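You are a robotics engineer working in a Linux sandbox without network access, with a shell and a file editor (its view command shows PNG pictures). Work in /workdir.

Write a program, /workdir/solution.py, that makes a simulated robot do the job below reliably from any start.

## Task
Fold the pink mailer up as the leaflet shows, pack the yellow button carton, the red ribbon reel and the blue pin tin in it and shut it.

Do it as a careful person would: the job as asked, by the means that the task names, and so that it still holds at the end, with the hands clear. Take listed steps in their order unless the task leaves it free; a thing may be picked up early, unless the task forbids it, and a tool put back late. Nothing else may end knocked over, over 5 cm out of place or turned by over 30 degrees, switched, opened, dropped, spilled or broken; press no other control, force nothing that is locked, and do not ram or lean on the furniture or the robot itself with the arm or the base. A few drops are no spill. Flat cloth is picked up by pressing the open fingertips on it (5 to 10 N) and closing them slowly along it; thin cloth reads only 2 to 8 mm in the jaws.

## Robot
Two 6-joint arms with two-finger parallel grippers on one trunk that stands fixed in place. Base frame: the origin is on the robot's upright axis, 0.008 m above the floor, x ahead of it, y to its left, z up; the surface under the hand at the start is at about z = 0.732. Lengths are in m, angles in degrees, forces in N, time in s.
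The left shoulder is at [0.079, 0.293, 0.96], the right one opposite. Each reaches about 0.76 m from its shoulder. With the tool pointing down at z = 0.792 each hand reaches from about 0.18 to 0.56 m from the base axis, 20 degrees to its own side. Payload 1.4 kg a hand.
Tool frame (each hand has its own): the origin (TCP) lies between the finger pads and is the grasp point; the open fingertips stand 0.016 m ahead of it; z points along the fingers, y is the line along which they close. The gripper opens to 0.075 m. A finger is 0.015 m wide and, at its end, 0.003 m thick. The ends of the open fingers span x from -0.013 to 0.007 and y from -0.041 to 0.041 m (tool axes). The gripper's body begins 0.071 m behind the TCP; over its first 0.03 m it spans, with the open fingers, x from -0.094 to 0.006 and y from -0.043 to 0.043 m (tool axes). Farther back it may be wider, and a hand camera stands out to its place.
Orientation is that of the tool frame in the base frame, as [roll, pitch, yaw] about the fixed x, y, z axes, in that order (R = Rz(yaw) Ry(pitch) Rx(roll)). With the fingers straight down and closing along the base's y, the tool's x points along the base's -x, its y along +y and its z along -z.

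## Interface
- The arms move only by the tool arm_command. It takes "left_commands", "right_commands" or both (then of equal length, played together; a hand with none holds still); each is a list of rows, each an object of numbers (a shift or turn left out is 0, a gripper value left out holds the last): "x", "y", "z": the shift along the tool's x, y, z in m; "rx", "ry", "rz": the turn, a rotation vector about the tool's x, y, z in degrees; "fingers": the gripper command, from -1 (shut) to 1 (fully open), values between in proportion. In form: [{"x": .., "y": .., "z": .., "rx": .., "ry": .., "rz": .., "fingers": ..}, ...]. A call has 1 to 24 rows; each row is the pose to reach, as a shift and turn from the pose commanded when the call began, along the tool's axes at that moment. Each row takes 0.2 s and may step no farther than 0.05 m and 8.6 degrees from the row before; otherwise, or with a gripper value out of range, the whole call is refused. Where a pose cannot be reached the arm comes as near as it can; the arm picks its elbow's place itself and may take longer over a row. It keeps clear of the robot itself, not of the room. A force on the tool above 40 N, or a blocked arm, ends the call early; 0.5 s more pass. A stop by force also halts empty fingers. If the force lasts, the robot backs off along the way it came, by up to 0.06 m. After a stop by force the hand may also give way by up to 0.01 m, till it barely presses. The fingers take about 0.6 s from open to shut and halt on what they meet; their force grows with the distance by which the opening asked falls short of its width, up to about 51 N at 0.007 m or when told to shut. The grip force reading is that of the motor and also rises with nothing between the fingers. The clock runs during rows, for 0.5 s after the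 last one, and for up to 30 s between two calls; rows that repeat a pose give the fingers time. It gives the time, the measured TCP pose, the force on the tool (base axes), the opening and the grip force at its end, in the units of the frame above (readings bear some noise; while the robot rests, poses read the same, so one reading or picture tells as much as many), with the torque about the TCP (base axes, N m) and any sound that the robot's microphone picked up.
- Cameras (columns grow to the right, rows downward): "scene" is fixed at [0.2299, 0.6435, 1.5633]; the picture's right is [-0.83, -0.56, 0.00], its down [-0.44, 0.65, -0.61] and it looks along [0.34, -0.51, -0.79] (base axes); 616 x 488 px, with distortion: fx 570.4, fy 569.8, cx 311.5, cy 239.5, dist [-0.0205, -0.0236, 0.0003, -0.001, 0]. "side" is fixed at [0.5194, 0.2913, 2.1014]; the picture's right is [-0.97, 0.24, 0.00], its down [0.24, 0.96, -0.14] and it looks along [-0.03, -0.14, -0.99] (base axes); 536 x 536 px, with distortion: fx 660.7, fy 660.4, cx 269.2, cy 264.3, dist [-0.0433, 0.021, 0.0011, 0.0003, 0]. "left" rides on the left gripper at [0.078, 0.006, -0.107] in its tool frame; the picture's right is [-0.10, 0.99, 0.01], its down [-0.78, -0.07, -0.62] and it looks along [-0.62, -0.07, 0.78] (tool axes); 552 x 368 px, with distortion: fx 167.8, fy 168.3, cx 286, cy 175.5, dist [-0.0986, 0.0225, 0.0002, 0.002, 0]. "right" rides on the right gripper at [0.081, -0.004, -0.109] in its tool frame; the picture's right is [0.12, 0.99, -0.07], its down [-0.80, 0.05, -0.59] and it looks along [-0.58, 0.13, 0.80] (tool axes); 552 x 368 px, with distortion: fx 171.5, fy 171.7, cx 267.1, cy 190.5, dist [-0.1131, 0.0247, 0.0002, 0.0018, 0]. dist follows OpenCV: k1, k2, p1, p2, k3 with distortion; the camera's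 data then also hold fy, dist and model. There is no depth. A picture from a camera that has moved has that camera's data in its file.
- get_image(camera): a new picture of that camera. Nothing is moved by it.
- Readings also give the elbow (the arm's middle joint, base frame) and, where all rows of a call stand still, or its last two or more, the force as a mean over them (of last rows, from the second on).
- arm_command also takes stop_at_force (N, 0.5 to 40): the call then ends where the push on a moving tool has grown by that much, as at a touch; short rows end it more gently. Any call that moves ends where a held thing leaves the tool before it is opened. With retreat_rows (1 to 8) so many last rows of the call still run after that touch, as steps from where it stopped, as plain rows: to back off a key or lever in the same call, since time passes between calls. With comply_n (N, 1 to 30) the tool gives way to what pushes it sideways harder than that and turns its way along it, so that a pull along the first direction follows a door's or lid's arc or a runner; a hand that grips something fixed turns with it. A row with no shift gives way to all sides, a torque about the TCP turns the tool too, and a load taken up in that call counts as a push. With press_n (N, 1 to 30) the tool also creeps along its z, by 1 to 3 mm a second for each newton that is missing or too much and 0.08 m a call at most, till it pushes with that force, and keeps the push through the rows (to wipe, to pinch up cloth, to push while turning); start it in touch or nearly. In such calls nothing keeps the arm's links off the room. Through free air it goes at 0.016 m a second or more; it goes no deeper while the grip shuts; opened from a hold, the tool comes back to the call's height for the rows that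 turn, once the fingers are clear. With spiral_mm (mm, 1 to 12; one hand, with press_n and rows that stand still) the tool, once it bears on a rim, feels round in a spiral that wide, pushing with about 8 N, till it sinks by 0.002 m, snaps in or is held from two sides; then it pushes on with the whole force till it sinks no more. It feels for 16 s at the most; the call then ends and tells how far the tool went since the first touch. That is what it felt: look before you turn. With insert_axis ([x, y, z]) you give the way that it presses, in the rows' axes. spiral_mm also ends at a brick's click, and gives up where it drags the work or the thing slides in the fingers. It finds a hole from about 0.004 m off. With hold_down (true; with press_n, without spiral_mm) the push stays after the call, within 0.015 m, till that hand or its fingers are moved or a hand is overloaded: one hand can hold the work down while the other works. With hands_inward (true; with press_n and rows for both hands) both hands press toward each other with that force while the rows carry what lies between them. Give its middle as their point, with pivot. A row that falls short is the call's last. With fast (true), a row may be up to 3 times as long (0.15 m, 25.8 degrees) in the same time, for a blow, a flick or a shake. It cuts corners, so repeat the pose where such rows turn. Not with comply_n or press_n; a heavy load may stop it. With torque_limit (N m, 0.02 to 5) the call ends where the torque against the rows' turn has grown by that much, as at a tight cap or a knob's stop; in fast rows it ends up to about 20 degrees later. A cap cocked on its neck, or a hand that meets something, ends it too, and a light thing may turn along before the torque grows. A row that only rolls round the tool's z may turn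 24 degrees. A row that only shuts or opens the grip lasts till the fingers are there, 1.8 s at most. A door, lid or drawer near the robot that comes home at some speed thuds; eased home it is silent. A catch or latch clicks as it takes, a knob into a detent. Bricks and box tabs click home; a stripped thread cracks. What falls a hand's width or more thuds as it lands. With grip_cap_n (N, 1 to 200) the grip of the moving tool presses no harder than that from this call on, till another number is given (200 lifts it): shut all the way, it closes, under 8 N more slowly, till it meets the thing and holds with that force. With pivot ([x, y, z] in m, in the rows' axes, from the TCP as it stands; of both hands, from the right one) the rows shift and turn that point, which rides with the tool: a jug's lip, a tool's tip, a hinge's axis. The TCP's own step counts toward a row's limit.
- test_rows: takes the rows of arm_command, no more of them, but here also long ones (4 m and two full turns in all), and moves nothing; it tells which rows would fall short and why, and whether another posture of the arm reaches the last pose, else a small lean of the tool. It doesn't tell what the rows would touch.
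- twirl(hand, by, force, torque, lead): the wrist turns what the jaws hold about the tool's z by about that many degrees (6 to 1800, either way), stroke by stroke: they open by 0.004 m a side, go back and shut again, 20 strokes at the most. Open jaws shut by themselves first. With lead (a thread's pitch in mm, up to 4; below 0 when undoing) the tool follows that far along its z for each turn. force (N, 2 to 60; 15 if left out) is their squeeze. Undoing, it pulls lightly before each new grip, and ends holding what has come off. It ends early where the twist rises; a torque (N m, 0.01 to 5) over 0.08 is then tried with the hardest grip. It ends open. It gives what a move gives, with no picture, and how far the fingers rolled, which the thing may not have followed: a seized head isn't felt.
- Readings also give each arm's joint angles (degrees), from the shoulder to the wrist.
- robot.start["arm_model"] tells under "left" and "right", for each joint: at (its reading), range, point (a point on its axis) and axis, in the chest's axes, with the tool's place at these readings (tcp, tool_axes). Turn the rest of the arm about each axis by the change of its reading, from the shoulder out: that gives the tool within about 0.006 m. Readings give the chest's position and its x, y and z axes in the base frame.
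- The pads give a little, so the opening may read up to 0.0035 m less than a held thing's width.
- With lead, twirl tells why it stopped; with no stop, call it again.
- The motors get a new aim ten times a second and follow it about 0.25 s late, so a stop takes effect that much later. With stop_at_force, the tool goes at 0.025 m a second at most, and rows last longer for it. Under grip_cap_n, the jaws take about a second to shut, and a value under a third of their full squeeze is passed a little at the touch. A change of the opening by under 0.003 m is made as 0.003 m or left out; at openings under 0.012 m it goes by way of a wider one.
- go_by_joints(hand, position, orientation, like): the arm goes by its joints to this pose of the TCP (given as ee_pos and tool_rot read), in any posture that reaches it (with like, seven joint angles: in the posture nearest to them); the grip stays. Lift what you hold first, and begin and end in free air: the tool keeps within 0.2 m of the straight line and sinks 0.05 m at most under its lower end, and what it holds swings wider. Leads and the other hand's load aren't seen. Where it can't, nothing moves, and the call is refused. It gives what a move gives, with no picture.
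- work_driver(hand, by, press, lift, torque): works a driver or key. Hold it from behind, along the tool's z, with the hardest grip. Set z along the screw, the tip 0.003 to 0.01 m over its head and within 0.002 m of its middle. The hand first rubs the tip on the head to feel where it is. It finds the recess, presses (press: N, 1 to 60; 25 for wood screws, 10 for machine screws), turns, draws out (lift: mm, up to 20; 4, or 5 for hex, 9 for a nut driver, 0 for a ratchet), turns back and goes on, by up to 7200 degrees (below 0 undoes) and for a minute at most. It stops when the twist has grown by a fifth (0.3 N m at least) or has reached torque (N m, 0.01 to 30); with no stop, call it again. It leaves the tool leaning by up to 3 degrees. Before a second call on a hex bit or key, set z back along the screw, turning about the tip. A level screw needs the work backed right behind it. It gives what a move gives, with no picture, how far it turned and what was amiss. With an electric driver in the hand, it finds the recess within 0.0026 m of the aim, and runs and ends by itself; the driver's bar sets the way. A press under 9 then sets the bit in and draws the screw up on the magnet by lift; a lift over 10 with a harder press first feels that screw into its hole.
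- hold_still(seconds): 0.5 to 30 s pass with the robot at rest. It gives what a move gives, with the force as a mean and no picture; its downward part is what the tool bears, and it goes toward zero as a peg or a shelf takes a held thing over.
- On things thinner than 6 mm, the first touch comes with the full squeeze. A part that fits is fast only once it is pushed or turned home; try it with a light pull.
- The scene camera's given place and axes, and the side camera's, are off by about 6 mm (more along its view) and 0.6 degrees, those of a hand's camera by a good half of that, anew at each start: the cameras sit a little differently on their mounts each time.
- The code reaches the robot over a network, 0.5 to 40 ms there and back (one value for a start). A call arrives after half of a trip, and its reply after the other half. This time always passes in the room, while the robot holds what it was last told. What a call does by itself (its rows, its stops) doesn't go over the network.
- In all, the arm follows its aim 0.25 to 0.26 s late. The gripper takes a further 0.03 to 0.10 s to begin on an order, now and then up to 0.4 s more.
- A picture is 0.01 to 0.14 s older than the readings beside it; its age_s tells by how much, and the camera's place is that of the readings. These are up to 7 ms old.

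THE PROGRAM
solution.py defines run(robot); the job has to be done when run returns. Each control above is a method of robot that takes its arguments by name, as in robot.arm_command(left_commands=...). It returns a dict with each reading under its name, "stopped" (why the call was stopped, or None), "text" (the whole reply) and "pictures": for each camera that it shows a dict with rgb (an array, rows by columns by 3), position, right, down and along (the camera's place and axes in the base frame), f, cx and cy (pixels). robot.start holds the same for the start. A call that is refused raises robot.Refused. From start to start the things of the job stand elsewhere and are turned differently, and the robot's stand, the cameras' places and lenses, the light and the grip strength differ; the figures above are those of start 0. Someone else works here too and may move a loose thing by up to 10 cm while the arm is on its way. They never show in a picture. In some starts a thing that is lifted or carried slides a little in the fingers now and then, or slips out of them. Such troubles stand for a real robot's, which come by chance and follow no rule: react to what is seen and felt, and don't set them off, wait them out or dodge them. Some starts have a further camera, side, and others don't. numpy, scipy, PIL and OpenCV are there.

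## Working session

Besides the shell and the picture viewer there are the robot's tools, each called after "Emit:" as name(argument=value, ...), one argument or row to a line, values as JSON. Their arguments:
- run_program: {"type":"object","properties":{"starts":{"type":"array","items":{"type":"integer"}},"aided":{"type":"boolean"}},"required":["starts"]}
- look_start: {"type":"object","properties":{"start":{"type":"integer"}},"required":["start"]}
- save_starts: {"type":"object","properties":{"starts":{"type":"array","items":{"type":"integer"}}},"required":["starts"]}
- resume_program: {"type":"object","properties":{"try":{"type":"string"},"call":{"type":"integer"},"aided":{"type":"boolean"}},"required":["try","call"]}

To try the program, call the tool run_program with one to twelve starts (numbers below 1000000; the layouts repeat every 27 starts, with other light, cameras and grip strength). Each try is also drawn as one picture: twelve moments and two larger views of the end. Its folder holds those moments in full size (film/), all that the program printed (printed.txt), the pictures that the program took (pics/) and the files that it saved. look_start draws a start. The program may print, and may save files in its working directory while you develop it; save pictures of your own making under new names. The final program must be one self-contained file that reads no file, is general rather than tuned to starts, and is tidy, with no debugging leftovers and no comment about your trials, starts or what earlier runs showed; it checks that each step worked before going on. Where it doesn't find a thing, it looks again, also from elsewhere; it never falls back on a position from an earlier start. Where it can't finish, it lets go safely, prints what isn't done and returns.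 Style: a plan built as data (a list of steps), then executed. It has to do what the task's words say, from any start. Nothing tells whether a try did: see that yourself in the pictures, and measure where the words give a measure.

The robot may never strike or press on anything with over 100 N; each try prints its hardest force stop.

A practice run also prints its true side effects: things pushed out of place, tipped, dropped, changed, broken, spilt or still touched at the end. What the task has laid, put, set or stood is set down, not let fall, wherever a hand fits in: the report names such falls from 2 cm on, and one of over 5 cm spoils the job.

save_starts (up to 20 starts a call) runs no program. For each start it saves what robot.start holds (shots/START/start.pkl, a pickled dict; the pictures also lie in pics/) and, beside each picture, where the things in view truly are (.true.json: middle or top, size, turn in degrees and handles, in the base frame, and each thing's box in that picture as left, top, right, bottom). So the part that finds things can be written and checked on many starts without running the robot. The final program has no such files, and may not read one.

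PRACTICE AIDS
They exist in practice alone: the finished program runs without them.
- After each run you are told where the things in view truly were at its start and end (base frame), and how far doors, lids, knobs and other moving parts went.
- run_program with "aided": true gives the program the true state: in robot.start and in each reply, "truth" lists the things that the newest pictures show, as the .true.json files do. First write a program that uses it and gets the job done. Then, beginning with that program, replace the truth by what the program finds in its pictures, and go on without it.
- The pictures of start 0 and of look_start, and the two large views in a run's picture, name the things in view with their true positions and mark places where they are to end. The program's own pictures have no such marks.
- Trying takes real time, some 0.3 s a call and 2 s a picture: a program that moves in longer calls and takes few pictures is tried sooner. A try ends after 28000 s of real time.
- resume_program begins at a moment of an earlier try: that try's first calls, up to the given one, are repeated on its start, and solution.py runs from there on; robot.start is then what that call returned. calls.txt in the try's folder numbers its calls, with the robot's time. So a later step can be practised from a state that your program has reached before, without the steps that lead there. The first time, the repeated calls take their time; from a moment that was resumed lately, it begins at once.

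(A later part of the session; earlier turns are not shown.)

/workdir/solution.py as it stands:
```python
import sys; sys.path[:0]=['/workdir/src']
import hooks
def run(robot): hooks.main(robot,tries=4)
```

```bash
cd /workdir && ls && wc -l src/*.py && cat src/z_plan.py && cat src/h_walls.py
```

```text
build.py
callno.sh
dev
last.sh
lg.sh
logs.sh
mv.sh
pics
runs
shots
show.sh
solution.py
src
start0
stub.sh
table.pkl
tmp
   66 src/a_geometry.py
  142 src/b_arm.py
  122 src/c_mailer.py
  226 src/d_vision.py
  212 src/e_hand.py
  103 src/f_job.py
  185 src/g_survey.py
  287 src/h_walls.py
  108 src/hooks.py
  233 src/i_packing.py
  152 src/j_lid.py
  117 src/z_plan.py
 1953 total
from j_lid import *


# ---------------------------------------------------------------- the plan

@dataclass
class Step:
    """what: in words. hold: how the other hand holds the mailer. goal: fold -> its least angle."""
    what: str
    action: callable
    side: str = None
    details: tuple = ()
    hold: Way = None
    goal: dict = field(default_factory=dict)
    tries: int = 4


def side_steps(side):
    folded = {f'{side} outer': 80}
    return [Step(f'make room for the {side} wall', make_room, side, (FOR_SIDE_WALL[side],), CLAMP),
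            Step(f'roll the {side} wall over', roll_side, side, hold=CLAMP, goal=folded),
            Step(f'lock the {side} wall', lock_side, side, hold=CLAMP, goal=folded)]


PLAN = [
    Step('find the mailer', calibrate),
    Step('slide the blank within reach', slide_blank, tries=5),
    Step('lift the front wall off the table', lift_front, 'left', goal={'front': 10}, tries=14),
    Step('fold the front wall up', fold_front, 'right', hold=ON_BASE, goal={'front': 70}),
    Step('make room for the back wall', make_room, 'right', (FOR_BACK_WALL,), CLAMP),
    Step('lift the back wall off the table', lift_back, 'right', hold=CLAMP, goal={'back': 15}),
    Step('make room for the ears', make_room, 'right', (FOR_EARS,), CLAMP),
    Step('fold the back wall up', fold_back, 'left', hold=ON_FLAP, goal={'back': 70}),
    *(Step(f'fold the {side} {wall} ear in', fold_ear, side, (wall,), ON_FLAP, {f'{side} {wall} ear': 72})
      for side in HANDS for wall in ('back', 'front')),
    *side_steps('right'),
    *side_steps('left'),
    Step('move the box between the arms', make_room, 'left', (FOR_PACKING,), CLAMP),
    *(Step(f'pack the {thing.name}', pack, 'right', (thing, leeway), tries=8)
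      for thing, leeway in zip(THINGS, (14, 14, np.inf))),
    *(Step(f'see that the {thing.name} still lies right', pack, 'right', (thing, np.inf)) for thing in THINGS[:-1]),
    *(Step(f'fold the {side} lid wing in', fold_wing, side, hold=CLAMP, goal={f'{side} wing': 76})
      for side in reversed(HANDS)),
    Step('bend the tuck flap', bend_tuck, 'left', hold=CLAMP, goal={'tuck': 45}),
    Step('shut the lid', shut_lid, 'right', goal={'lid': 82}, tries=6),
]
REOPEN = Step('open the lid again', raise_lid, 'right', hold=BESIDE_LID)
FOLDS = list(dict.fromkeys(name for step in PLAN for name in step.goal))
MENDABLE = fold_front, fold_back, fold_ear, roll_side, fold_wing, bend_tuck


def shortfall(job, step, leeway=0):
    """What is amiss with the step's folds, in words; None if nothing is."""
    for name, least in step.goal.items():
        if job.mailer.folds[name] < least - leeway:
            return f'the {name} crease stands at {job.mailer.folds[name]:.0f} degrees'
    return None


def attempt(job, step):
    if not step.side:
        return step.action(job)
    hand = job.hands[step.side]
    if step.hold is not ON_FLAP:
        hold(hand, None)
    hold(hand.other, step.hold)
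    hold(hand, None)
    if not step.hold:
        hand.other.park()
    job.loose |= set(step.goal)
    return step.action(hand, *step.details) or shortfall(job, step)


def clear_hands(job):
    for hand in sorted(job.hands.values(), key=lambda hand: hand.holding is not None):
        with suppress(Trouble):
            hand.let_go()


def repairs(job, done):
    """The steps to do again: those whose folds have come undone, and the placing of a shifted mailer."""
    if not done or not job.spot or tucked(job.mailer):
        return []
    shifted = job.mailer.apart(job.spot) > 50
    placing = [step for step in done if shifted and step.action in (slide_blank, make_room)][-1:]
    if job.mailer.folds['lid'] > 20:
        return [REOPEN, *placing, done[-1]] if done[-1].action is bend_tuck else []
    return [step for step in done if step.action in MENDABLE and shortfall(job, step, 18)] + placing


def carry_out(job, step, done=()):
    """Tries a step till it is seen to have worked. Gives what was amiss last, or None."""
    for left in reversed(range(step.tries)):
        try:
            amiss = attempt(job, step)
        except Trouble as trouble:
            amiss = str(trouble)
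            clear_hands(job)
        if not amiss:
            return None
        print(f'{step.what}: {amiss}')
        if job.spot:
            with suppress(Trouble):
                job.look(*(name for name in FOLDS if name in job.loose))
        if left and any(carry_out(job, repair) for repair in repairs(job, done)):
            break
    return amiss


def run(robot):
    job = Job(robot)
    for number, step in enumerate(PLAN):
        if carry_out(job, step, PLAN[:number]):
            clear_hands(job)
            print('Not done:', '; '.join(left.what for left in PLAN[number:]))
            return
    print('The mailer is folded, packed and shut.')
from g_survey import *


# ---------------------------------------------------------------- holding the mailer

ON_BASE = Way((30, 15, 1), leaning(0, 0, 35))
ON_FLAP = Way((0, 128, 1), leaning(0, 10, 38))
ON_BACK = Way((100, 50, 1), leaning(-90, 10, 38))
ON_RIDGE = Way((-10, 87, 67), leaning(55, 18, 7))
CLAMP = Way((-59, 38, 30), leaning(-90, 0, 43))


def hold(hand, way):
    """Holds the mailer down with the fingertips, or by its front wall; with None, lets go of it."""
    if way is ON_FLAP and hand.job.mailer.folds[f'{hand.side} outer'] > 80:
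        way = ON_RIDGE
    if hand.holding is way:
        return
    if hand.holding:
        hand.let_go()
        hand.job.look()
    if way is CLAMP:
        around = way.but((-6, 0, 0), gap=50)
        hand.swing(around.back(50).but(40 * Z))
        hand.job.check()
        hand.go(around, speed=80)
        hand.go(way.but(gap=12), way, grip=25)
        if not 1 < hand.width < 8:
            raise Trouble('the front wall is not between the fingers')
        hand.press(way, 12)
        hand.job.expect({'front': 90})
    elif way:
        hand.swing(way.back(70))
        hand.job.check()
        hand.go(way.back(15), speed=120)
        hand.press(way, 20)
    if way:
        hand.holding = way
        hand.job.check(25)


def make_room(hand, needs):
    """The other hand moves the mailer by its front wall to where the next stage goes best."""
    job = hand.job
    job.mailer = job.frame = job.spot = job.table.best_spot(job.mailer, needs)
    hand.other.go(CLAMP.but(Z), speed=40, spin=15)
    job.look()


# ---------------------------------------------------------------- front wall, back wall and ears

SETTING_TIME = 5    # a crease takes its set while it is held overfolded


def lift_front(hand):
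    """One finger stands inside the front crease while the other hooks the flat wall's edge up."""
    def at(height, tilt=-4.5, gap=75, push=0, twist=0):
        axes = rot(Y, tilt) @ leaning(-90, 0, 8)
        return one_finger(np.array([-52, v, height]), axes, gap, -X, -push * Z, twist * Y)

    v = -50 if hand.job.frame.origin[1] > 150 else 50
    hand.swing(at(48))
    hand.job.check()
    hand.go(at(22))
    hand.creep(at(1))
    hand.running = 0 * hand.running
    hand.go(*(at(0, push=24 * share, twist=-.45 * share) for share in (.2, .55, 1)), keep=True)
    hand.go(at(0, gap=66, push=24, twist=-.45).but(gap=54), keep=True, grip=15)
    hand.go(*(at(1 + tilt / 25, tilt, 66 - tilt / 15, 24 - tilt / 8, .3).but(gap=54)
              for tilt in (8, 18, 28, 38)), keep=True, speed=200, spin=50)
    if hand.width > 56:
        hand.job.wait(2)
    hand.go(at(2, 22, 62, 10).but(gap=54), at(2, 22, 75, 3), at(25, 22), at(60, 0), speed=60)
    hand.job.expect({'front': 0})
    hand.job.look('front')


def fold_front(hand):
    """Gets a finger under the front wall's lifted edge and sweeps the wall well past upright."""
    def at(u, w, gap=68, force=0 * Z):
        return one_finger(np.array([u, 25, w]), leaning(-90, min(20, room + (u + 130) / 3), 30), gap, X, force)

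    def on_wall(radius, angle, inward=0, push=0, deep=0):
        u, _, w = -59 * X + rot(Y, angle) @ (-radius, 0, -1) + deep * np.array([.34, 0, -.94])
        return at(u, w, 40, rot(Y, angle) @ (inward, 0, push))

    for room in 20, 15, 10, 5, 0:    # the pitch for which the robot's trunk leaves room
        with suppress(OutOfReach):
            hand.swing(at(-130, 50))
            hand.go(at(-130, 20), at(-128, 4))
            break
    else:
        raise Trouble('there is no room for the hand before the front wall')
    hand.follow([on_wall(62, angle, 2, 2.5, 13) for angle in range(22, 71, 12)]
                + [on_wall(48, angle, 0, 4) for angle in range(85, 131, 15)])
    hand.follow([on_wall(48, 142, 0, 5)], within=2.5)
    hand.job.wait(SETTING_TIME)
    hand.go(*(on_wall(48, angle) for angle in (130, 110, 90)), at(-75, 46), at(-80, 90), speed=70)
    hand.park()
    hand.job.expect({'front': 82})
    hand.job.look('front')


def lift_back(hand):
    """Pins the back wall while the other hand raises the base, so that the crease takes a set."""
    def raised(angle, pull=0):
        return CLAMP.turned(angle / 4 * Y, -59 * X).but(118 * (X - rot(Y, angle) @ X), force=pull * rot(Y, angle) @ Z)

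    clamp = hand.other
    clamp.go(CLAMP, raised(hand.job.mailer.folds['back']), grip=45)
    hold(hand, ON_BACK)
    clamp.go(*(raised(angle, 1.5) for angle in range(10, 71, 10)), speed=70)
    hand.job.wait(SETTING_TIME)
    clamp.go(*(raised(angle) for angle in (58, 47, 36)), speed=70)
    hand.let_go()
    clamp.go(*(raised(angle) for angle in (22, 10)))
    clamp.press(CLAMP, 12)
    hand.job.expect({'back': 33, 'lid': 0})
    hand.job.look('back')


def behind_lid(angle, radius, v=58, push=0, above=0):
    """A fingertip behind the back wall or the lid, while these stand at the given angle."""
    place = 59 * X + rot(Y, -angle) @ (radius, v, above + interp(angle, (20, 90), (-25, -3)))
    return Way(place, leaning(0, interp(angle, (20, 100), (25, 0)), 42), 0, push * rot(Y, -angle) @ Z)


def fold_back(hand):
    """Raises the back wall by the lid, and overfolds it from near its crease."""
    hand.job.look('back')
    now = hand.job.mailer.folds['back'] - 3
    hand.swing(behind_lid(now, 196, 98, above=70))
    hand.go(behind_lid(now, 196, 98), behind_lid(now, 196),
            *(behind_lid(angle, 206 - angle / 3, push=1.2) for angle in range(30, 91, 10) if angle > now),
            speed=80)
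    hand.go(behind_lid(102, 165, 58, 1.5), behind_lid(115, 120, 58, 2), behind_lid(122, 80, 50, 3), speed=60)
    hand.go(behind_lid(130, 56, 30, 3))
    hand.follow([behind_lid(142, 55, 30, 5.5)], limit=18, within=4)
    hand.job.wait(6 * SETTING_TIME)
    hand.go(behind_lid(128, 55, 30), behind_lid(118, 90, 50), behind_lid(108, 150), behind_lid(95, 175),
            behind_lid(76, 175), behind_lid(70, 190, 190), speed=80)
    hand.park()
    hand.job.expect({'back': 84, 'lid': 0, 'left back ear': -10, 'right back ear': 0})
    hand.job.look('back')


def fold_ear(hand, wall):
    """Sweeps an ear inward round its upright crease."""
    rear = 1 if wall == 'back' else -1

    def at(angle, push=0):
        swung = rot(Z, rear * angle)
        place = (61 * rear, 90, interp(angle, (0, 90), (14, 18))) + swung @ (3.5 * rear, 42, 0)
        yaw = interp(angle, (15, 120), (38 if wall == 'back' else 55, 70))
        pitch = interp(angle, (0, 70, 150), (-8, 4, 22) if wall == 'back' else (12, 4, -1))
        return Way(place, leaning(yaw, pitch, 30), 0, -push * rear * swung @ X)

    behind = at(0).but(24 * rear * X, axes=at(0).axes @ rot(Z, 5 + 5 * rear))
    hand.swing(Way((0, 170, 80), leaning(50, 10, 24)))
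    hand.go(Way((70 * rear, 166, 62), leaning(40, 0, 26)), behind.but((0, 26, 20)), behind, speed=90)
    hand.follow([at(angle, 1.1) for angle in range(0, 101, 20)], limit=9)
    hand.follow([at(angle, 1) for angle in (120, 138, 150)], limit=9, within=3)
    hand.job.wait(SETTING_TIME)
    hand.go(*(at(angle) for angle in (135, 115, 95, 80)), at(80).but((-5, 60, 40)), speed=70)
    hand.park()
    hand.job.expect({f'{hand.side} {wall} ear': 88})
    hand.job.look(wall, f'{hand.side} {wall} ear')


# ---------------------------------------------------------------- the side walls

def straighten_back(hand):
    """A back wall that leans lifts its ears into the roll's way; a push on the lid sets it upright."""
    now = hand.job.mailer.folds['back'] - 7
    hand.swing(behind_lid(now, 195, 170))
    hand.go(behind_lid(now, 195), behind_lid(85, 195, push=.5), behind_lid(98, 195, push=.5),
            behind_lid(98, 195, push=.5), behind_lid(76, 195), behind_lid(76, 195, 170), speed=70)
    hand.park()
    hand.job.expect({'back': 84})
    hand.job.look()


def under_flap(outer, bend, push=0):
    """A finger behind the inner wall, with the outer wall raised and the inner one bent so far."""
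    def toward(angle):
        return rot(X, angle) @ Y

    inner = outer + bend
    ridge = (-12, 93.3, 0) + 63.1 * toward(outer) + 6.6 * toward(outer + bend / 2)
    axes = leaning(0, 24, interp(inner, (60, 130, 200, 250), (40, 25, 15, 0)))
    at_edge = ridge + 60 * toward(inner) + 22 * axes[:, 2] * (0, 1, 1) - 9 * toward(140)
    on_face = ridge + 40 * toward(inner) - interp(inner, (150, 220), (4.5, 1.5)) * toward(inner + 90)
    place = np.maximum(at_edge + ramp(inner, 50, 80) * (on_face - at_edge), (-99, 0, 3))
    gap = interp(inner, (110, 170), (0, 72)) if inner < 190 else 95 - place[1] + interp(inner, (190, 230), (14, 0))
    return one_finger(place, axes, gap, Y, push * toward(inner + 90))


def raise_flat_side(hand):
    """The other hand tips the mailer sideways, so that a finger gets under the flap."""
    low = under_flap(10, 8)
    hand.swing(low.but((0, 30, 50)))
    hand.other.go(CLAMP.turned(-8 * X, 100 * Y), speed=30, spin=10)
    hand.go(low.but((0, 28, 8)), low)
    hand.other.go(CLAMP, speed=30, spin=10)
    hand.other.press(CLAMP, 12)
    stages = (16, 16), (24, 24), (35, 30), (50, 34), (65, 36), (80, 40), (90, 48), (90, 65), (90, 80), (90, 95)
    hand.follow([under_flap(*stage, 1.5) for stage in stages], grip=45)


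def raise_curled_side(hand):
    """A flap that has been rolled and has sprung back is raised by its outer wall."""
    def at(angle, push=0):
        lean, gap = (interp(angle, (50, 90), span) for span in ((42, 17), (72, 52)))
        place = (-12, 93.3, 0) + rot(X, angle) @ (0, 55, -3)
        return one_finger(place, leaning(0, 24, lean), gap, -Y, push * rot(X, angle) @ Z)

    now = hand.job.mailer.folds[f'{hand.side} outer']
    hand.swing(at(now - 14).but((0, 30, 55)))
    hand.go(at(now - 14).but((0, 20, 5)), at(now - 14))
    hand.follow([at(angle, 2) for angle in np.linspace(now, 90, 5)], grip=45)


def roll_side(hand):
    """Raises a side wall, rolls its inner half over the ears and works the tabs into their slots."""
    job, outer = hand.job, f'{hand.side} outer'

    def pinch(lean=0, twist=0, push=0, gap=0):
        return Way((-8, 89.4 - .27 * lean, 32), leaning(0, 23.5, lean), gap, -push * Z, twist * X)

    def rolled(effort, share=1):
        return pinch(-min(effort, 9 + 5 * share), share * interp(effort, (0, 4, 24), (.6, 1.2, 2.4)), share * 12)

    def twist_in():
        """Twists ever harder, till a little past the clicks. Gives the last effort."""
        effort, last = 0, 20
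        with suppress(OutOfReach):
            hand.go(rolled(0))
            while effort < last:
                clicked = job.clicks > 1
                hand.go(rolled(effort + 2), spin=10)
                effort += 2
                if job.clicks > 1 and not clicked:
                    last = effort + 4
        return effort

    if job.mailer.folds[outer] > 80:
        if job.clicks > 1:
            return None
        hand.swing(pinch(gap=50).but(60 * Z))
        hand.go(pinch(gap=50))
    else:
        if 'back' in job.loose:
            straighten_back(hand)
        (raise_flat_side if job.mailer.folds[outer] < 20 else raise_curled_side)(hand)
        job.clicks = 0
        hand.follow([under_flap(90, bend, 1.5) for bend in (110, 125, 140, 152)])
    hand.go(pinch(), pinch(), pinch(), grip=35)
    for rock in 8, 12, 15:
        hand.go(pinch(0, 0, 4), pinch())
        if hand.width > 11.5:
            hand.go(pinch(rock, -rock / 10), pinch(rock, -rock / 10))
            hand.go(pinch())
        effort = twist_in()
        if job.clicks > 1:
            break
    job.wait(SETTING_TIME)
    for share in .65, .35, .1:
        hand.go(rolled(effort - 3, share), grip=35 * share)
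    hand.go(rolled(effort - 3, 0).but(gap=36), pinch(gap=36), pinch(gap=36).but(60 * Z), speed=80, grip=35)
    hand.park()
    job.expect(dict(zip(side_folds(hand.side), (90, 85, 95) if job.clicks > 1 else (52, 40, 72))))
    job.look(outer)
    return None if job.clicks > 1 else 'the tabs did not click'


def lock_side(hand):
    """Presses on a side wall's ridge, so that its tabs are right home."""
    job, side = hand.job, hand.side
    hand.swing(ON_RIDGE.but(18 * Z))
    hand.creep(ON_RIDGE)
    for push in (12, 22, 28):
        hand.go(ON_RIDGE.but(-2 * Z, force=-push * Z), keep=True)
    hand.go(ON_RIDGE.but(force=-15 * Z), ON_RIDGE, ON_RIDGE.but(40 * Z))
    hand.park()
    job.settle({'front': 89, 'back': 88, f'{side} front ear': 90, f'{side} back ear': 90,
                **dict(zip(side_folds(side), ROLLED))})
    job.look(f'{side} outer')
```

```bash
cd /workdir && cat lg.sh mv.sh callno.sh stub.sh; ls runs 2>/dev/null | tail -20; ls -d */ | head -30
```

```text
#!/bin/bash
# lg.sh RUN: failures and the fold results in short
cd /workdir; for d in runs/$1*; do echo "== $d $(grep -E '\] .* ok' $d/log.txt | sed -E 's/^#[0-9]+ [0-9]+s \[([0-9]+)\].* ok [-0-9,]+/\1:/' | grep = | tr '\n' ' ')"; grep -E 'FAIL|EXTRA|CRASH|Error' $d/log.txt | grep -v "'heard': 'click" | sed 's/the \(left\|right\) hand is caught on something/caught/; s/Trouble//' | cut -c1-${2:-170}; done; date +%H:%M
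#!/bin/bash
# mv.sh RUN from to
awk -v a=$2 -v b=$3 '{n=substr($1,2)+0; if(n>=a&&n<=b) print}' $(ls -d /workdir/runs/$1 2>/dev/null || ls -d /workdir/runs/$1*)/moves.txt | sed 's/-0\b/0/g' | cut -c1-${4:-140}
#!/bin/bash
# callno.sh run step : the call number at which that step ended well
cd /workdir; python3 - "$@" <<'PY'
import sys; sys.path[:0]=['/workdir/src']
import hooks
for run in sys.argv[2:]:
    C=[l.split() for l in open(f'runs/{run}/calls.txt') if l.split() and l.split()[0].isdigit()]
    for d in hooks.pickles(f'runs/{run}/states.pkl'):
        if d['i']==int(sys.argv[1])+1: print(run,'n',d['spy']['n'],'clock',d['clock'],[' '.join(c[:2]+c[3:4]) for c in C if abs(int(c[0])-d['spy']['n'])<2],'of',C[-1][0])
PY
#!/bin/bash
# stub.sh ARGS: solution.py becomes the development stub
printf "import sys; sys.path[:0]=['/workdir/src']\nimport hooks\ndef run(robot): hooks.main(robot,$1)\n" > /workdir/solution.py
127_start37
128_start37
129_start37
130_start37
131_start54
131_start55
131_start56
131_start59
131_start60
131_start63
131_start64
131_start66
132_start57
132_start58
132_start60
132_start61
132_start62
132_start65
132_start66
132_start67
dev/
pics/
runs/
shots/
src/
start0/
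tmp/
```

```bash
cd /workdir && cat src/a_geometry.py src/b_arm.py src/e_hand.py src/f_job.py
```

```text
"""Folds the pink mailer, packs the carton, the reel and the tin in it and shuts it.

Lengths are in millimetres and angles in degrees. Hand poses are written in the mailer's own
frame: u toward the lid, v to the left, w up, from the middle of its base. They are given for
the left hand and mirrored for the right one.
"""
from contextlib import suppress
from dataclasses import dataclass, field, replace
from itertools import product

import cv2
import numpy as np
from numpy import interp
from numpy.linalg import norm
from scipy.spatial.transform import Rotation

X, Y, Z = np.eye(3)
HANDS = ('left', 'right')
OTHER = {'left': 'right', 'right': 'left'}


class Trouble(Exception):
    """A step did not go as it should."""


class OutOfReach(Trouble):
    """A move cannot be made, and was not begun."""


# ---------------------------------------------------------------- geometry

def unit(v):
    return v / (norm(v, axis=-1, keepdims=True) + 1e-12)


def dot(a, b):
    return (a * b).sum(-1)


def cross(a, b):
    return a[..., [1, 2, 0]] * b[..., [2, 0, 1]] - a[..., [2, 0, 1]] * b[..., [1, 2, 0]]


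def rotation(vector):
    return cv2.Rodrigues(np.radians(np.asarray(vector, float)))[0]


def rot(axis, angle):
    return rotation(axis * angle)


def turn(matrix):
    """The rotation vector of a matrix."""
    sine = (matrix - matrix.T)[[2, 0, 1], [1, 2, 0]] / 2
    return unit(sine) * np.degrees(np.arctan2(norm(sine), (np.trace(matrix) - 1) / 2))


def jacobian(function, x, step=1e-3):
    y = function(x)
    return y, np.stack([(function(x + step * e) - y) / step for e in np.eye(len(x))], -1)


def pose_of(picture):
    """A camera's axes and place as its own data give them."""
    left, _, right = np.linalg.svd(np.stack([picture[k] for k in ('right', 'down', 'along')], 1))
    return left @ right, 1000 * np.array(picture['position'])
from a_geometry import *


# ---------------------------------------------------------------- one arm

JOINTS = [0, 1, 3, 4, 5, 6]                            # the readings of the six joints that move
TIP = 16                                               # from the TCP to the fingertips
STIFFNESS = np.radians([80, 80, 80, 10, 10, 10])       # N m for each degree that a joint lags
FRICTION = np.array([.48, .48, .5, 1.05, 1.05, .78])   # lag of a joint that bears nothing
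BINDING = np.array([0, .135, .13, .22, .1, 0])         # more lag, for each N m that it bears
DROOP = np.array([0, .033, .027, .06, .2, 0])          # sag, for each N m that it bears
MASSES = np.array([1.3, .9, .46, .36, .6])
MIDDLE = np.array([380, 100, 820])

# How an arm differs from its readings: name -> (the likeliest values, their spread).
ERRORS = {
    'zeros': ([0] * 6, [1, 1, 1, 3, 3, 3]),
    'play': ([-.2, -.06, -.05, -.08, -.16, -.05], [.05] * 6),
    'shift': ([0] * 3, [20] * 3),
    'tilt': ([0, -.7, 0], [.5, .5, 1.5]),
    'links': ([0] * 7, [6, 2, 2, 2, 2, 2, 2]),
    'warp': ([0] * 9, [.01] * 9),
    'camera turn': ([0] * 3, [.4] * 3),
    'camera shift': ([0] * 3, [3, 3, 4])}


def tool_pose(reply, side):
    roll, pitch, yaw = reply[f'{side}_tool_rot']
    return 1000 * np.array(reply[f'{side}_ee_pos']), rot(Z, yaw) @ rot(Y, pitch) @ rot(X, roll)


class Arm:
    """Where the fingertips and the hand's camera are for given joint angles, and the reverse."""

    def __init__(self, start, side):
        model = {key: np.array(value) for key, value in start['arm_model'][side].items()}
        chest, centre = np.array(start['chest axes']), np.array(start['chest position'])
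        self.home, self.limits = model['at'][JOINTS], model['range'][JOINTS].T
        self.pivots = 1000 * (model['point'][JOINTS] @ chest + centre)
        self.spindles = unit(model['axis'][JOINTS] @ chest)
        self.skews = cross(np.eye(3), self.spindles[:, None])
        place, self.home_axes = tool_pose(start, side)
        self.home_tip = 1000 * (model['tcp'] @ chest + centre) + TIP * self.home_axes[:, 2]
        axes, eye = pose_of(start['pictures'][side])
        self.mount = self.home_axes.T @ axes, (eye - place) @ self.home_axes - TIP * Z
        self.errors = {name: np.array(likely, float) for name, (likely, _) in ERRORS.items()}

    def chain(self, angles):
        """Fingertips, tool axes, and the joints' pivots and spindles, as the robot reckons them."""
        swing = np.radians(angles - self.home)[:, None, None]
        turns = np.eye(3) + np.sin(swing) * self.skews + (1 - np.cos(swing)) * self.skews @ self.skews
        axes, shift, pivots, spindles = np.eye(3), 0, np.empty((6, 3)), np.empty((6, 3))
        for i in range(6):
            pivots[i], spindles[i] = axes @ self.pivots[i] + shift, axes @ self.spindles[i]
            axes = axes @ turns[i]
            shift = pivots[i] - axes @ self.pivots[i]
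        return axes @ self.home_tip + shift, axes @ self.home_axes, pivots, spindles

    def true(self, angles):
        """The same, with the fingertips and the tool axes where they truly are."""
        errors = self.errors
        tip, axes, pivots, spindles = self.chain(angles + errors['zeros'])
        links = np.vstack([unit(np.diff(pivots, axis=0)), spindles[[1, 4]]])
        tip, tilt = tip - MIDDLE, rotation(errors['tilt'])
        tip = tip + errors['links'] @ links + tip @ errors['warp'].reshape(3, 3)
        return tilt @ tip + MIDDLE + errors['shift'], tilt @ axes, pivots + errors['shift'], spindles

    def camera(self, angles):
        tip, axes, _, _ = self.true(angles)
        return (axes @ rotation(self.errors['camera turn']) @ self.mount[0],
                tip + axes @ (self.mount[1] + self.errors['camera shift']))

    def calibrate(self, sights):
        """Fits the errors to sights of (readings, way of running, camera axes and place, weights)."""
        likely, spread = (np.concatenate(part) for part in zip(*ERRORS.values()))
        ends = np.cumsum([len(values) for values in self.errors.values()])

        def misses(x):
            self.errors = dict(zip(ERRORS, np.split(likely + spread * x, ends)))
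            result = [x]
            for readings, running, axes, eye, weights in sights:
                own_axes, own_eye = self.camera(readings + self.errors['play'] * running)
                result.append(weights @ np.r_[turn(own_axes @ axes.T), own_eye - eye])
            return np.concatenate(result)

        x = (np.concatenate(list(self.errors.values())) - likely) / spread
        trust = 1
        for _ in range(3):
            miss, slope = jacobian(misses, x)
            x = x - np.linalg.solve(slope.T * trust @ slope, slope.T * trust @ miss)
            left = (misses(x)[len(x):].reshape(-1, 6) ** 2).mean(1)
            trust = np.r_[np.ones(len(x)), np.repeat(1 / (1 + left / 6), 6)]
        return np.sqrt(np.median(left))

    def solve(self, tip, axes, angles):
        """Joint angles for a pose, and the miss. At a joint's limit the hand's lean gives way."""
        low, high = self.limits[0] + (6, 6, 33, 6, 6, 6), self.limits[1] - 6
        angles = np.clip(angles, low, high)
        for _ in range(50):
            own_tip, own_axes, pivots, spindles = self.true(angles)
            miss = np.r_[tip - own_tip, 20 * np.radians(turn(axes @ own_axes.T))]
            slope = np.hstack([cross(spindles, own_tip - pivots), 20 * spindles])
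            for _ in range(3):
                damping = (1 + .1 * miss @ miss) * np.eye(6)
                step = np.degrees(np.linalg.solve(slope @ slope.T + damping, slope @ miss))
                stuck = (angles <= low) & (step < 0) | (angles >= high) & (step > 0)
                if not stuck.any():
                    break
                slope[stuck] = 0
            angles = np.clip(angles + step * 25 / max(abs(step).max(), 25), low, high)
            if abs(step).max() < .05:
                break
        return angles, norm(miss)

    def lead(self, angles, running):
        """How far the joints must be sent past their aim to make up for friction and weight."""
        _, axes, pivots, spindles = self.chain(angles)
        centres = np.vstack([(pivots[1:5] + pivots[2:]) / 2, pivots[5] + 40 * axes[:, 2]])
        levers = dot(cross(Z, centres - pivots[:, None]), spindles[:, None])
        borne = np.triu(levers, -1) @ MASSES * 9.81e-3
        return running * (FRICTION + BINDING * abs(borne) - self.errors['play']) - DROOP * borne

    def rods(self, angles, gap):
        """The arm's shape, a rod to a row: start, end, radius. The first two are the camera."""
        tip, axes, pivots, spindles = self.true(angles)
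        hand = [((0, 0, -138), (85, 0, -138), 6), ((88, 0, -135), (88, 0, -133), 22),
                ((-44, 0, -117), (-44, 0, -200), 31), ((-88, -37, -93), (-88, 37, -93), 6)]
        hand += [((x, -28, -104), (x, 28, -104), 20) for x in (-12, -44, -76)]
        hand += [((0, sign * (gap / 2 + 2), -3), (x, sign * (gap / 2 + y), -87), 3)
                 for sign in (-1, 1) for x, y in ((3, 3), (0, 15), (-20, 12), (-40, 9), (-60, 6))]
        wrist, elbow = pivots[4], pivots[2]
        arm = [(wrist - 40 * spindles[4], wrist + 30 * spindles[4], 35),
               (pivots[3], wrist + 20 * spindles[4], 33), (elbow, pivots[3], 35), (pivots[1], elbow, 48)]
        return np.array([(*tip + axes @ a, *tip + axes @ b, radius) for a, b, radius in hand]
                        + [(*a, *b, radius) for a, b, radius in arm])


def clearance(rods, balls):
    """The least distance between rods and balls (rows of centre and radius)."""
    offsets, span = balls[:, None, :3] - rods[:, :3], rods[:, 3:6] - rods[:, :3]
    offsets -= np.clip(dot(offsets, span) / dot(span, span), 0, 1)[..., None] * span
    return (norm(offsets, axis=-1) - rods[:, 6] - balls[:, 3:]).min()
from d_vision import *


# ---------------------------------------------------------------- moving a hand

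ROW_TIME = .2
ROW_KEYS = ('x', 'y', 'z', 'rx', 'ry', 'rz', 'fingers')
TRUNK = np.array([(x, y, 832, 20) for x in (110, 150) for y in range(-400, 401, 25)])


def leaning(yaw, pitch, lean):
    """Tool axes. At yaw 0 the jaws close along v and the camera is toward the robot; at yaw -90
    it is outward. Pitch tips the wrist toward the robot, lean tips it outward."""
    return rot(Y, -pitch) @ rot(X, -lean) @ rot(Z, yaw) @ np.diag([-1, 1, -1])


@dataclass(eq=False)
class Way:
    """A pose of the fingertips, their gap, and the force (N) and torque (N m) to exert there."""
    place: tuple
    axes: np.ndarray
    gap: float = 0
    force: tuple = (0, 0, 0)
    torque: tuple = (0, 0, 0)

    def but(self, shift=0, **changes):
        return replace(self, place=np.add(self.place, shift), **changes)

    def back(self, distance):
        """Drawn back along the fingers, exerting nothing."""
        return Way(self.place - distance * self.axes[:, 2], self.axes, self.gap)

    def turned(self, by, about):
        return replace(self, place=about + rotation(by) @ (self.place - about), axes=rotation(by) @ self.axes)


def one_finger(place, axes, gap, toward, force=0 * Z, torque=0 * Z):
    """The pose with one fingertip at the place and the other on the given side of it."""
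    half = np.sign(axes[:, 1] @ toward) * axes[:, 1] * gap / 2
    return Way(place + half, axes, gap, force, cross(force, half) / 1000 + torque)


PARK = Way((0, 190, 130), leaning(0, 20, 20))


class Hand(Arm):
    """Drives a soft arm: the joints are sent past their aim by as much as they will lag."""

    def __init__(self, job, side):
        super().__init__(job.robot.start, side)
        self.job, self.side, self.sign = job, side, 1 if side == 'left' else -1
        self.mirror = np.diag([1, self.sign, 1])
        self.sent, self.in_step = tool_pose(job.robot.start, side), True
        self.goal, self.readings, self.gap, self.width = self.home, self.home, 75, 75
        self.running, self.load, self.bias = np.zeros((3, 6))
        self.holding = None

    @property
    def other(self):
        return self.job.hands[OTHER[self.side]]

    @property
    def angles(self):
        return self.readings + self.errors['play'] * self.running

    @property
    def lag(self):
        return norm(self.true(self.goal)[0] - self.true(self.angles)[0])

    @property
    def frame(self):
        return rot(Z, self.job.frame.yaw) @ self.mirror

    def in_room(self, way):
        return self.job.frame.origin + self.frame @ way.place, self.frame @ way.axes @ self.mirror

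    def from_room(self, tip, axes, gap=0):
        return Way((tip - self.job.frame.origin) @ self.frame, self.frame.T @ axes @ self.mirror, gap)

    def here(self):
        return self.from_room(*self.true(self.goal)[:2], self.gap)

    def posture(self, way):
        """The joint angles that come nearest to a pose, and by how much they miss it."""
        tip, axes = self.in_room(way)
        starts = (np.r_[self.home[:5], roll] for roll in (0, -90, 90))
        return min((self.solve(tip, axes, start) for start in starts), key=lambda found: found[1])

    def rows(self, track):
        """The command for a track of (joint angles, gap, further angles that bear the load)."""
        start, start_axes = self.sent
        rows = []
        for (goal, self.gap, self.load), (coming, _, _) in zip(track, track[1:] + track[-1:]):
            self.running, self.goal = np.clip(self.running + (goal - self.goal) / .15, -1, 1), goal
            haste = (coming - goal) * (0, 0, 0, .8, .6, .6)
            aim = goal + self.load + self.lead(goal, self.running) + haste
            tip, axes, _, _ = self.chain(np.clip(aim, *self.limits + [[.5], [-.5]]))
            self.sent = tip - TIP * axes[:, 2], axes
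            row = np.r_[(self.sent[0] - start) @ start_axes / 1000, turn(start_axes.T @ axes),
                        np.clip(self.gap / 37.5 - 1, -1, 1)]
            rows.append(dict(zip(ROW_KEYS, row.tolist())))
        return rows

    def reach(self, tip, axes, angles):
        angles, miss = self.solve(tip, axes, angles)
        if miss > 10:
            raise OutOfReach(f'the {self.side} hand cannot reach that far')
        return angles

    def bearing(self, way, angles):
        """How far the joints must be sent past their aim to exert a pose's force and torque."""
        tip, _, pivots, spindles = self.true(angles)
        moments = cross(tip - pivots, self.frame @ way.force) / 1000 + self.sign * self.frame @ way.torque
        return dot(moments, spindles) / STIFFNESS + self.bias

    def track(self, ways, speed=50, spin=35, keep=False):
        """Straight lines through the poses. keep: the bias that was learnt goes on."""
        self.bias = self.bias * keep
        (tip, axes, _, _), angles, gap, load = self.true(self.goal), self.goal, self.gap, self.load
        track = []
        for way in ways:
            end, end_axes = self.in_room(way)
            swing = turn(end_axes @ axes.T)
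            time = max(norm(end - tip) / speed, norm(swing) / spin, abs(way.gap - gap) / 100,
                       abs(self.reach(end, end_axes, angles) - angles)[2] / 40,
                       norm(self.bearing(way, angles) - load) / 45)
            shares = np.linspace(0, 1, int(time / ROW_TIME) + 2)[1:]
            path = [angles := self.reach(tip + s * (end - tip), rotation(s * swing) @ axes, angles)
                    for s in shares]
            end_load = self.bearing(way, angles)
            track += [(step, gap + s * (way.gap - gap), load + s * (end_load - load))
                      for step, s in zip(path, shares)]
            tip, axes, gap, load = end, end_axes, way.gap, end_load
        return track

    def go(self, *ways, grip=None, **how):
        self.job.play({self: self.track(ways, **how)}, grip)

    def swing(self, way):
        """Through free air to a pose, curving round the mailer, the other arm and the trunk."""
        (tip, axes), start = self.in_room(way), self.true(self.goal)[0]
        change = self.reach(tip, axes, self.posture(way)[0]) - self.goal
        rods = self.other.rods(self.other.angles, self.other.width)
        balls = np.vstack([TRUNK, self.job.mailer.balls()] + [
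            np.c_[rods[:, :3] * s + rods[:, 3:6] * (1 - s), rods[:, 6]] for s in np.linspace(0, 1, 6)])

        def path(bulge, shares):
            for s in shares:
                angles = self.goal + s * change
                place = start + s * (tip - start) + np.sin(np.pi * s) * self.frame @ bulge
                yield self.solve(place, self.true(angles)[1], angles)[0]

        def risk(bulge):
            return norm(bulge) + sum(max(0, 25 - clearance(self.rods(angles, way.gap), balls)) ** 2
                                     for angles in path(bulge, np.arange(.1, 1, .115)))

        bulge = 0 * Z if risk(0 * Z) < 50 else min(product((0, -50), (0, 60), (0, 60)), key=risk)
        count = max(*abs(change) / (6, 6, 6, 7, 7, 9), norm(tip - start) / 35) + norm(bulge) / 25 + 3
        shares = (1 - np.cos(np.linspace(0, np.pi, int(count))[1:])) / 2
        self.bias = 0 * self.bias
        self.job.play({self: [(angles, self.gap + s * (way.gap - self.gap), (1 - s) * self.load)
                              for angles, s in zip(path(bulge, shares), shares)]})

    def creep(self, way):
        """Comes to a pose with every joint running one way, and takes out the lag on the way."""
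        end = self.reach(*self.in_room(way), self.goal)
        change, run_up = end - self.goal, np.array([.4, .4, .4, .8, .8, .8])
        far = end - np.sign(change) * np.maximum(abs(change), 2.5 * run_up)
        near = end - np.sign(change) * np.maximum(.35 * abs(change), run_up)
        path = np.r_[np.linspace(self.goal, far, 3)[1:], np.linspace(far, near, 6)[1:]]
        self.job.play({self: [(angles, way.gap, 0 * end) for angles in path]})
        self.bias = np.clip(self.goal - self.angles, -2 * run_up, 2 * run_up)
        self.job.play({self: [(near + s * (end - near), way.gap, s * self.bias) for s in (.25, .5, .75, 1)]})

    def follow(self, ways, limit=12, within=5, grip=None):
        """Goes from pose to pose against a load, leaning in by as much as the fingertips lag."""
        for way in ways:
            for _ in range(4):
                self.go(way, speed=60, keep=True, grip=grip)
                lag, (tip, _, pivots, spindles) = self.goal - self.angles, self.true(self.angles)
                give = np.hstack([cross(spindles, tip - pivots), 50 * spindles]) / 1000 / STIFFNESS[:, None]
                if norm(np.linalg.lstsq(give, self.load + lag, rcond=.02)[0][:3]) > limit:
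                    raise Trouble(f'the {self.side} hand is caught on something')
                self.bias = self.bias + .6 * lag
                if self.lag < within:
                    break
                self.running = np.clip(self.running + lag / .3, -1, 1)

    def press(self, way, force):
        self.go(way, *(way.but(force=-share * force * Z) for share in (.3, .65, 1)))
        self.running = 0 * self.running
        self.job.play({self: [(self.goal, self.gap, self.load)]})

    def park(self):
        if norm(self.here().place - PARK.place) > 15:
            self.swing(PARK)
        if not self.in_step:
            self.job.take(self.job.robot.go_by_joints(
                hand=self.side, position=(self.sent[0] / 1000).tolist(),
                orientation=Rotation.from_matrix(self.sent[1]).as_euler('xyz', degrees=True).tolist()))
            self.in_step = True

    def let_go(self):
        """Stops pushing, opens the jaws if they hold something, backs off and parks."""
        self.goal, self.load = self.angles, self.goal + self.load - self.angles
        here = self.here()
        free = here.but(gap=min(self.width + 30, 75) if self.width > self.gap + 1 else self.gap)
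        self.holding = None
        self.go(here, here, free)
        with suppress(OutOfReach):
            self.go(free.back(50).but(50 * Z), speed=100)
        self.park()
from e_hand import *


# ---------------------------------------------------------------- the robot and what it knows

class Job:
    """Both hands, the cameras, and the mailer as it was last seen."""

    def __init__(self, robot):
        self.robot = robot
        self.hands = {side: Hand(self, side) for side in HANDS}
        self.poses = {name: pose_of(picture) for name, picture in robot.start['pictures'].items()}
        self.casts = dict.fromkeys(self.poses, 0)
        self.mailer = self.frame = self.spot = self.table = None
        self.loose = set()      # the creases that are broken in and free to swing
        self.fallen = set()     # the things that have slipped, and are to be set down anew
        self.clicks = 0

    def take(self, reply):
        for side, hand in self.hands.items():
            hand.readings = np.array(reply[f'{side}_joint angles'])[JOINTS]
            hand.width = 1000 * reply[f'{side}_grip_width']
        self.clicks += str(reply.get('heard')).count('click')
        return reply

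    def wait(self, seconds):
        self.take(self.robot.hold_still(seconds=seconds))

    def command(self, tracks, grip):
        before = {hand: dict(vars(hand)) for hand in tracks}
        rows = {f'{hand.side}_commands': hand.rows(track) for hand, track in tracks.items()}
        try:
            if 'fall short' in (verdict := self.robot.test_rows(**rows)['text']):
                raise Trouble(verdict)
            return self.take(self.robot.arm_command(**rows, fast=True, **{'grip_cap_n': grip} if grip else {}))
        except (Trouble, self.robot.Refused) as refusal:
            for hand, state in before.items():
                vars(hand).update(state)
            raise OutOfReach(str(refusal)) from refusal

    def play(self, tracks, grip=None):
        """Runs the hands' tracks together."""
        count, done = max(map(len, tracks.values())), 0
        tracks = {hand: track + track[-1:] * (count - len(track)) for hand, track in tracks.items()}
        while done < count:
            reply = self.command({hand: track[done:done + 24] for hand, track in tracks.items()}, grip)
            stopped = reply['stopped'] or ''
            halted = [hand for side, hand in self.hands.items()
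                      if stopped or f'{side} hand out of reach' in reply['text']]
            for hand in halted:
                tracks.setdefault(hand, [(hand.goal, hand.gap, hand.load)] * count)
                hand.sent, hand.in_step = tool_pose(reply, hand.side), False
                hand.goal, hand.load = hand.angles, 0 * hand.load
            if 'left the tool' in stopped:
                done += int(stopped.split()[3]) - 1
            elif halted or max(hand.lag for hand in tracks) > 35:
                raise Trouble(stopped or 'a hand was held up on its way')
            else:
                done += 24

    def view(self, name, slack=None):
        picture = self.robot.get_image(camera=name)['pictures'][name]
        rods = np.vstack([hand.rods(hand.angles, hand.width)[2 * (side == name):]
                          for side, hand in self.hands.items()])
        if name in self.hands:
            pose, usual = self.hands[name].camera(self.hands[name].angles), (.4, 1.2)
        else:
            pose, usual = self.poses[name], (.02, .3)
        return View(picture, pose, slack or usual, rods, self.casts[name])

    def expect(self, folds):
        self.mailer = self.mailer.folded(folds)
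        self.loose |= set(folds)

    def settle(self, folds):
        self.mailer = self.mailer.folded(folds)
        self.loose -= set(folds)

    def look(self, *in_doubt):
        """Finds the mailer anew, and tries all angles for the folds that are in doubt."""
        views = [self.view(name) for name in self.poses]
        slack = np.r_[10, 10, 5, [4 * (name in self.loose) for name in self.mailer.folds]]

        def recognise(mailer):
            mailer, quality, _ = fit(mailer, views, slack, (16, 10, 6, 4, 2))
            for name in in_doubt:
                mailer, quality, _ = fit(scan_fold(mailer, views, name), views, slack, (10, 6, 4, 2))
            return mailer, quality

        found = recognise(self.mailer)
        if found[1] < .6:
            found = max(found, recognise(scan_place(self.mailer, views, 120, 36)), key=lambda f: f[1])
        if found[1] < .35:
            raise Trouble('the mailer is not in sight')
        self.mailer = self.frame = found[0]
        return views

    def check(self, margin=12):
        """Looks once more just before a touch, in case the mailer has been moved."""
        before = self.frame
        self.look()
        if self.frame.apart(before) > margin:
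            raise Trouble('the mailer has been moved')
```

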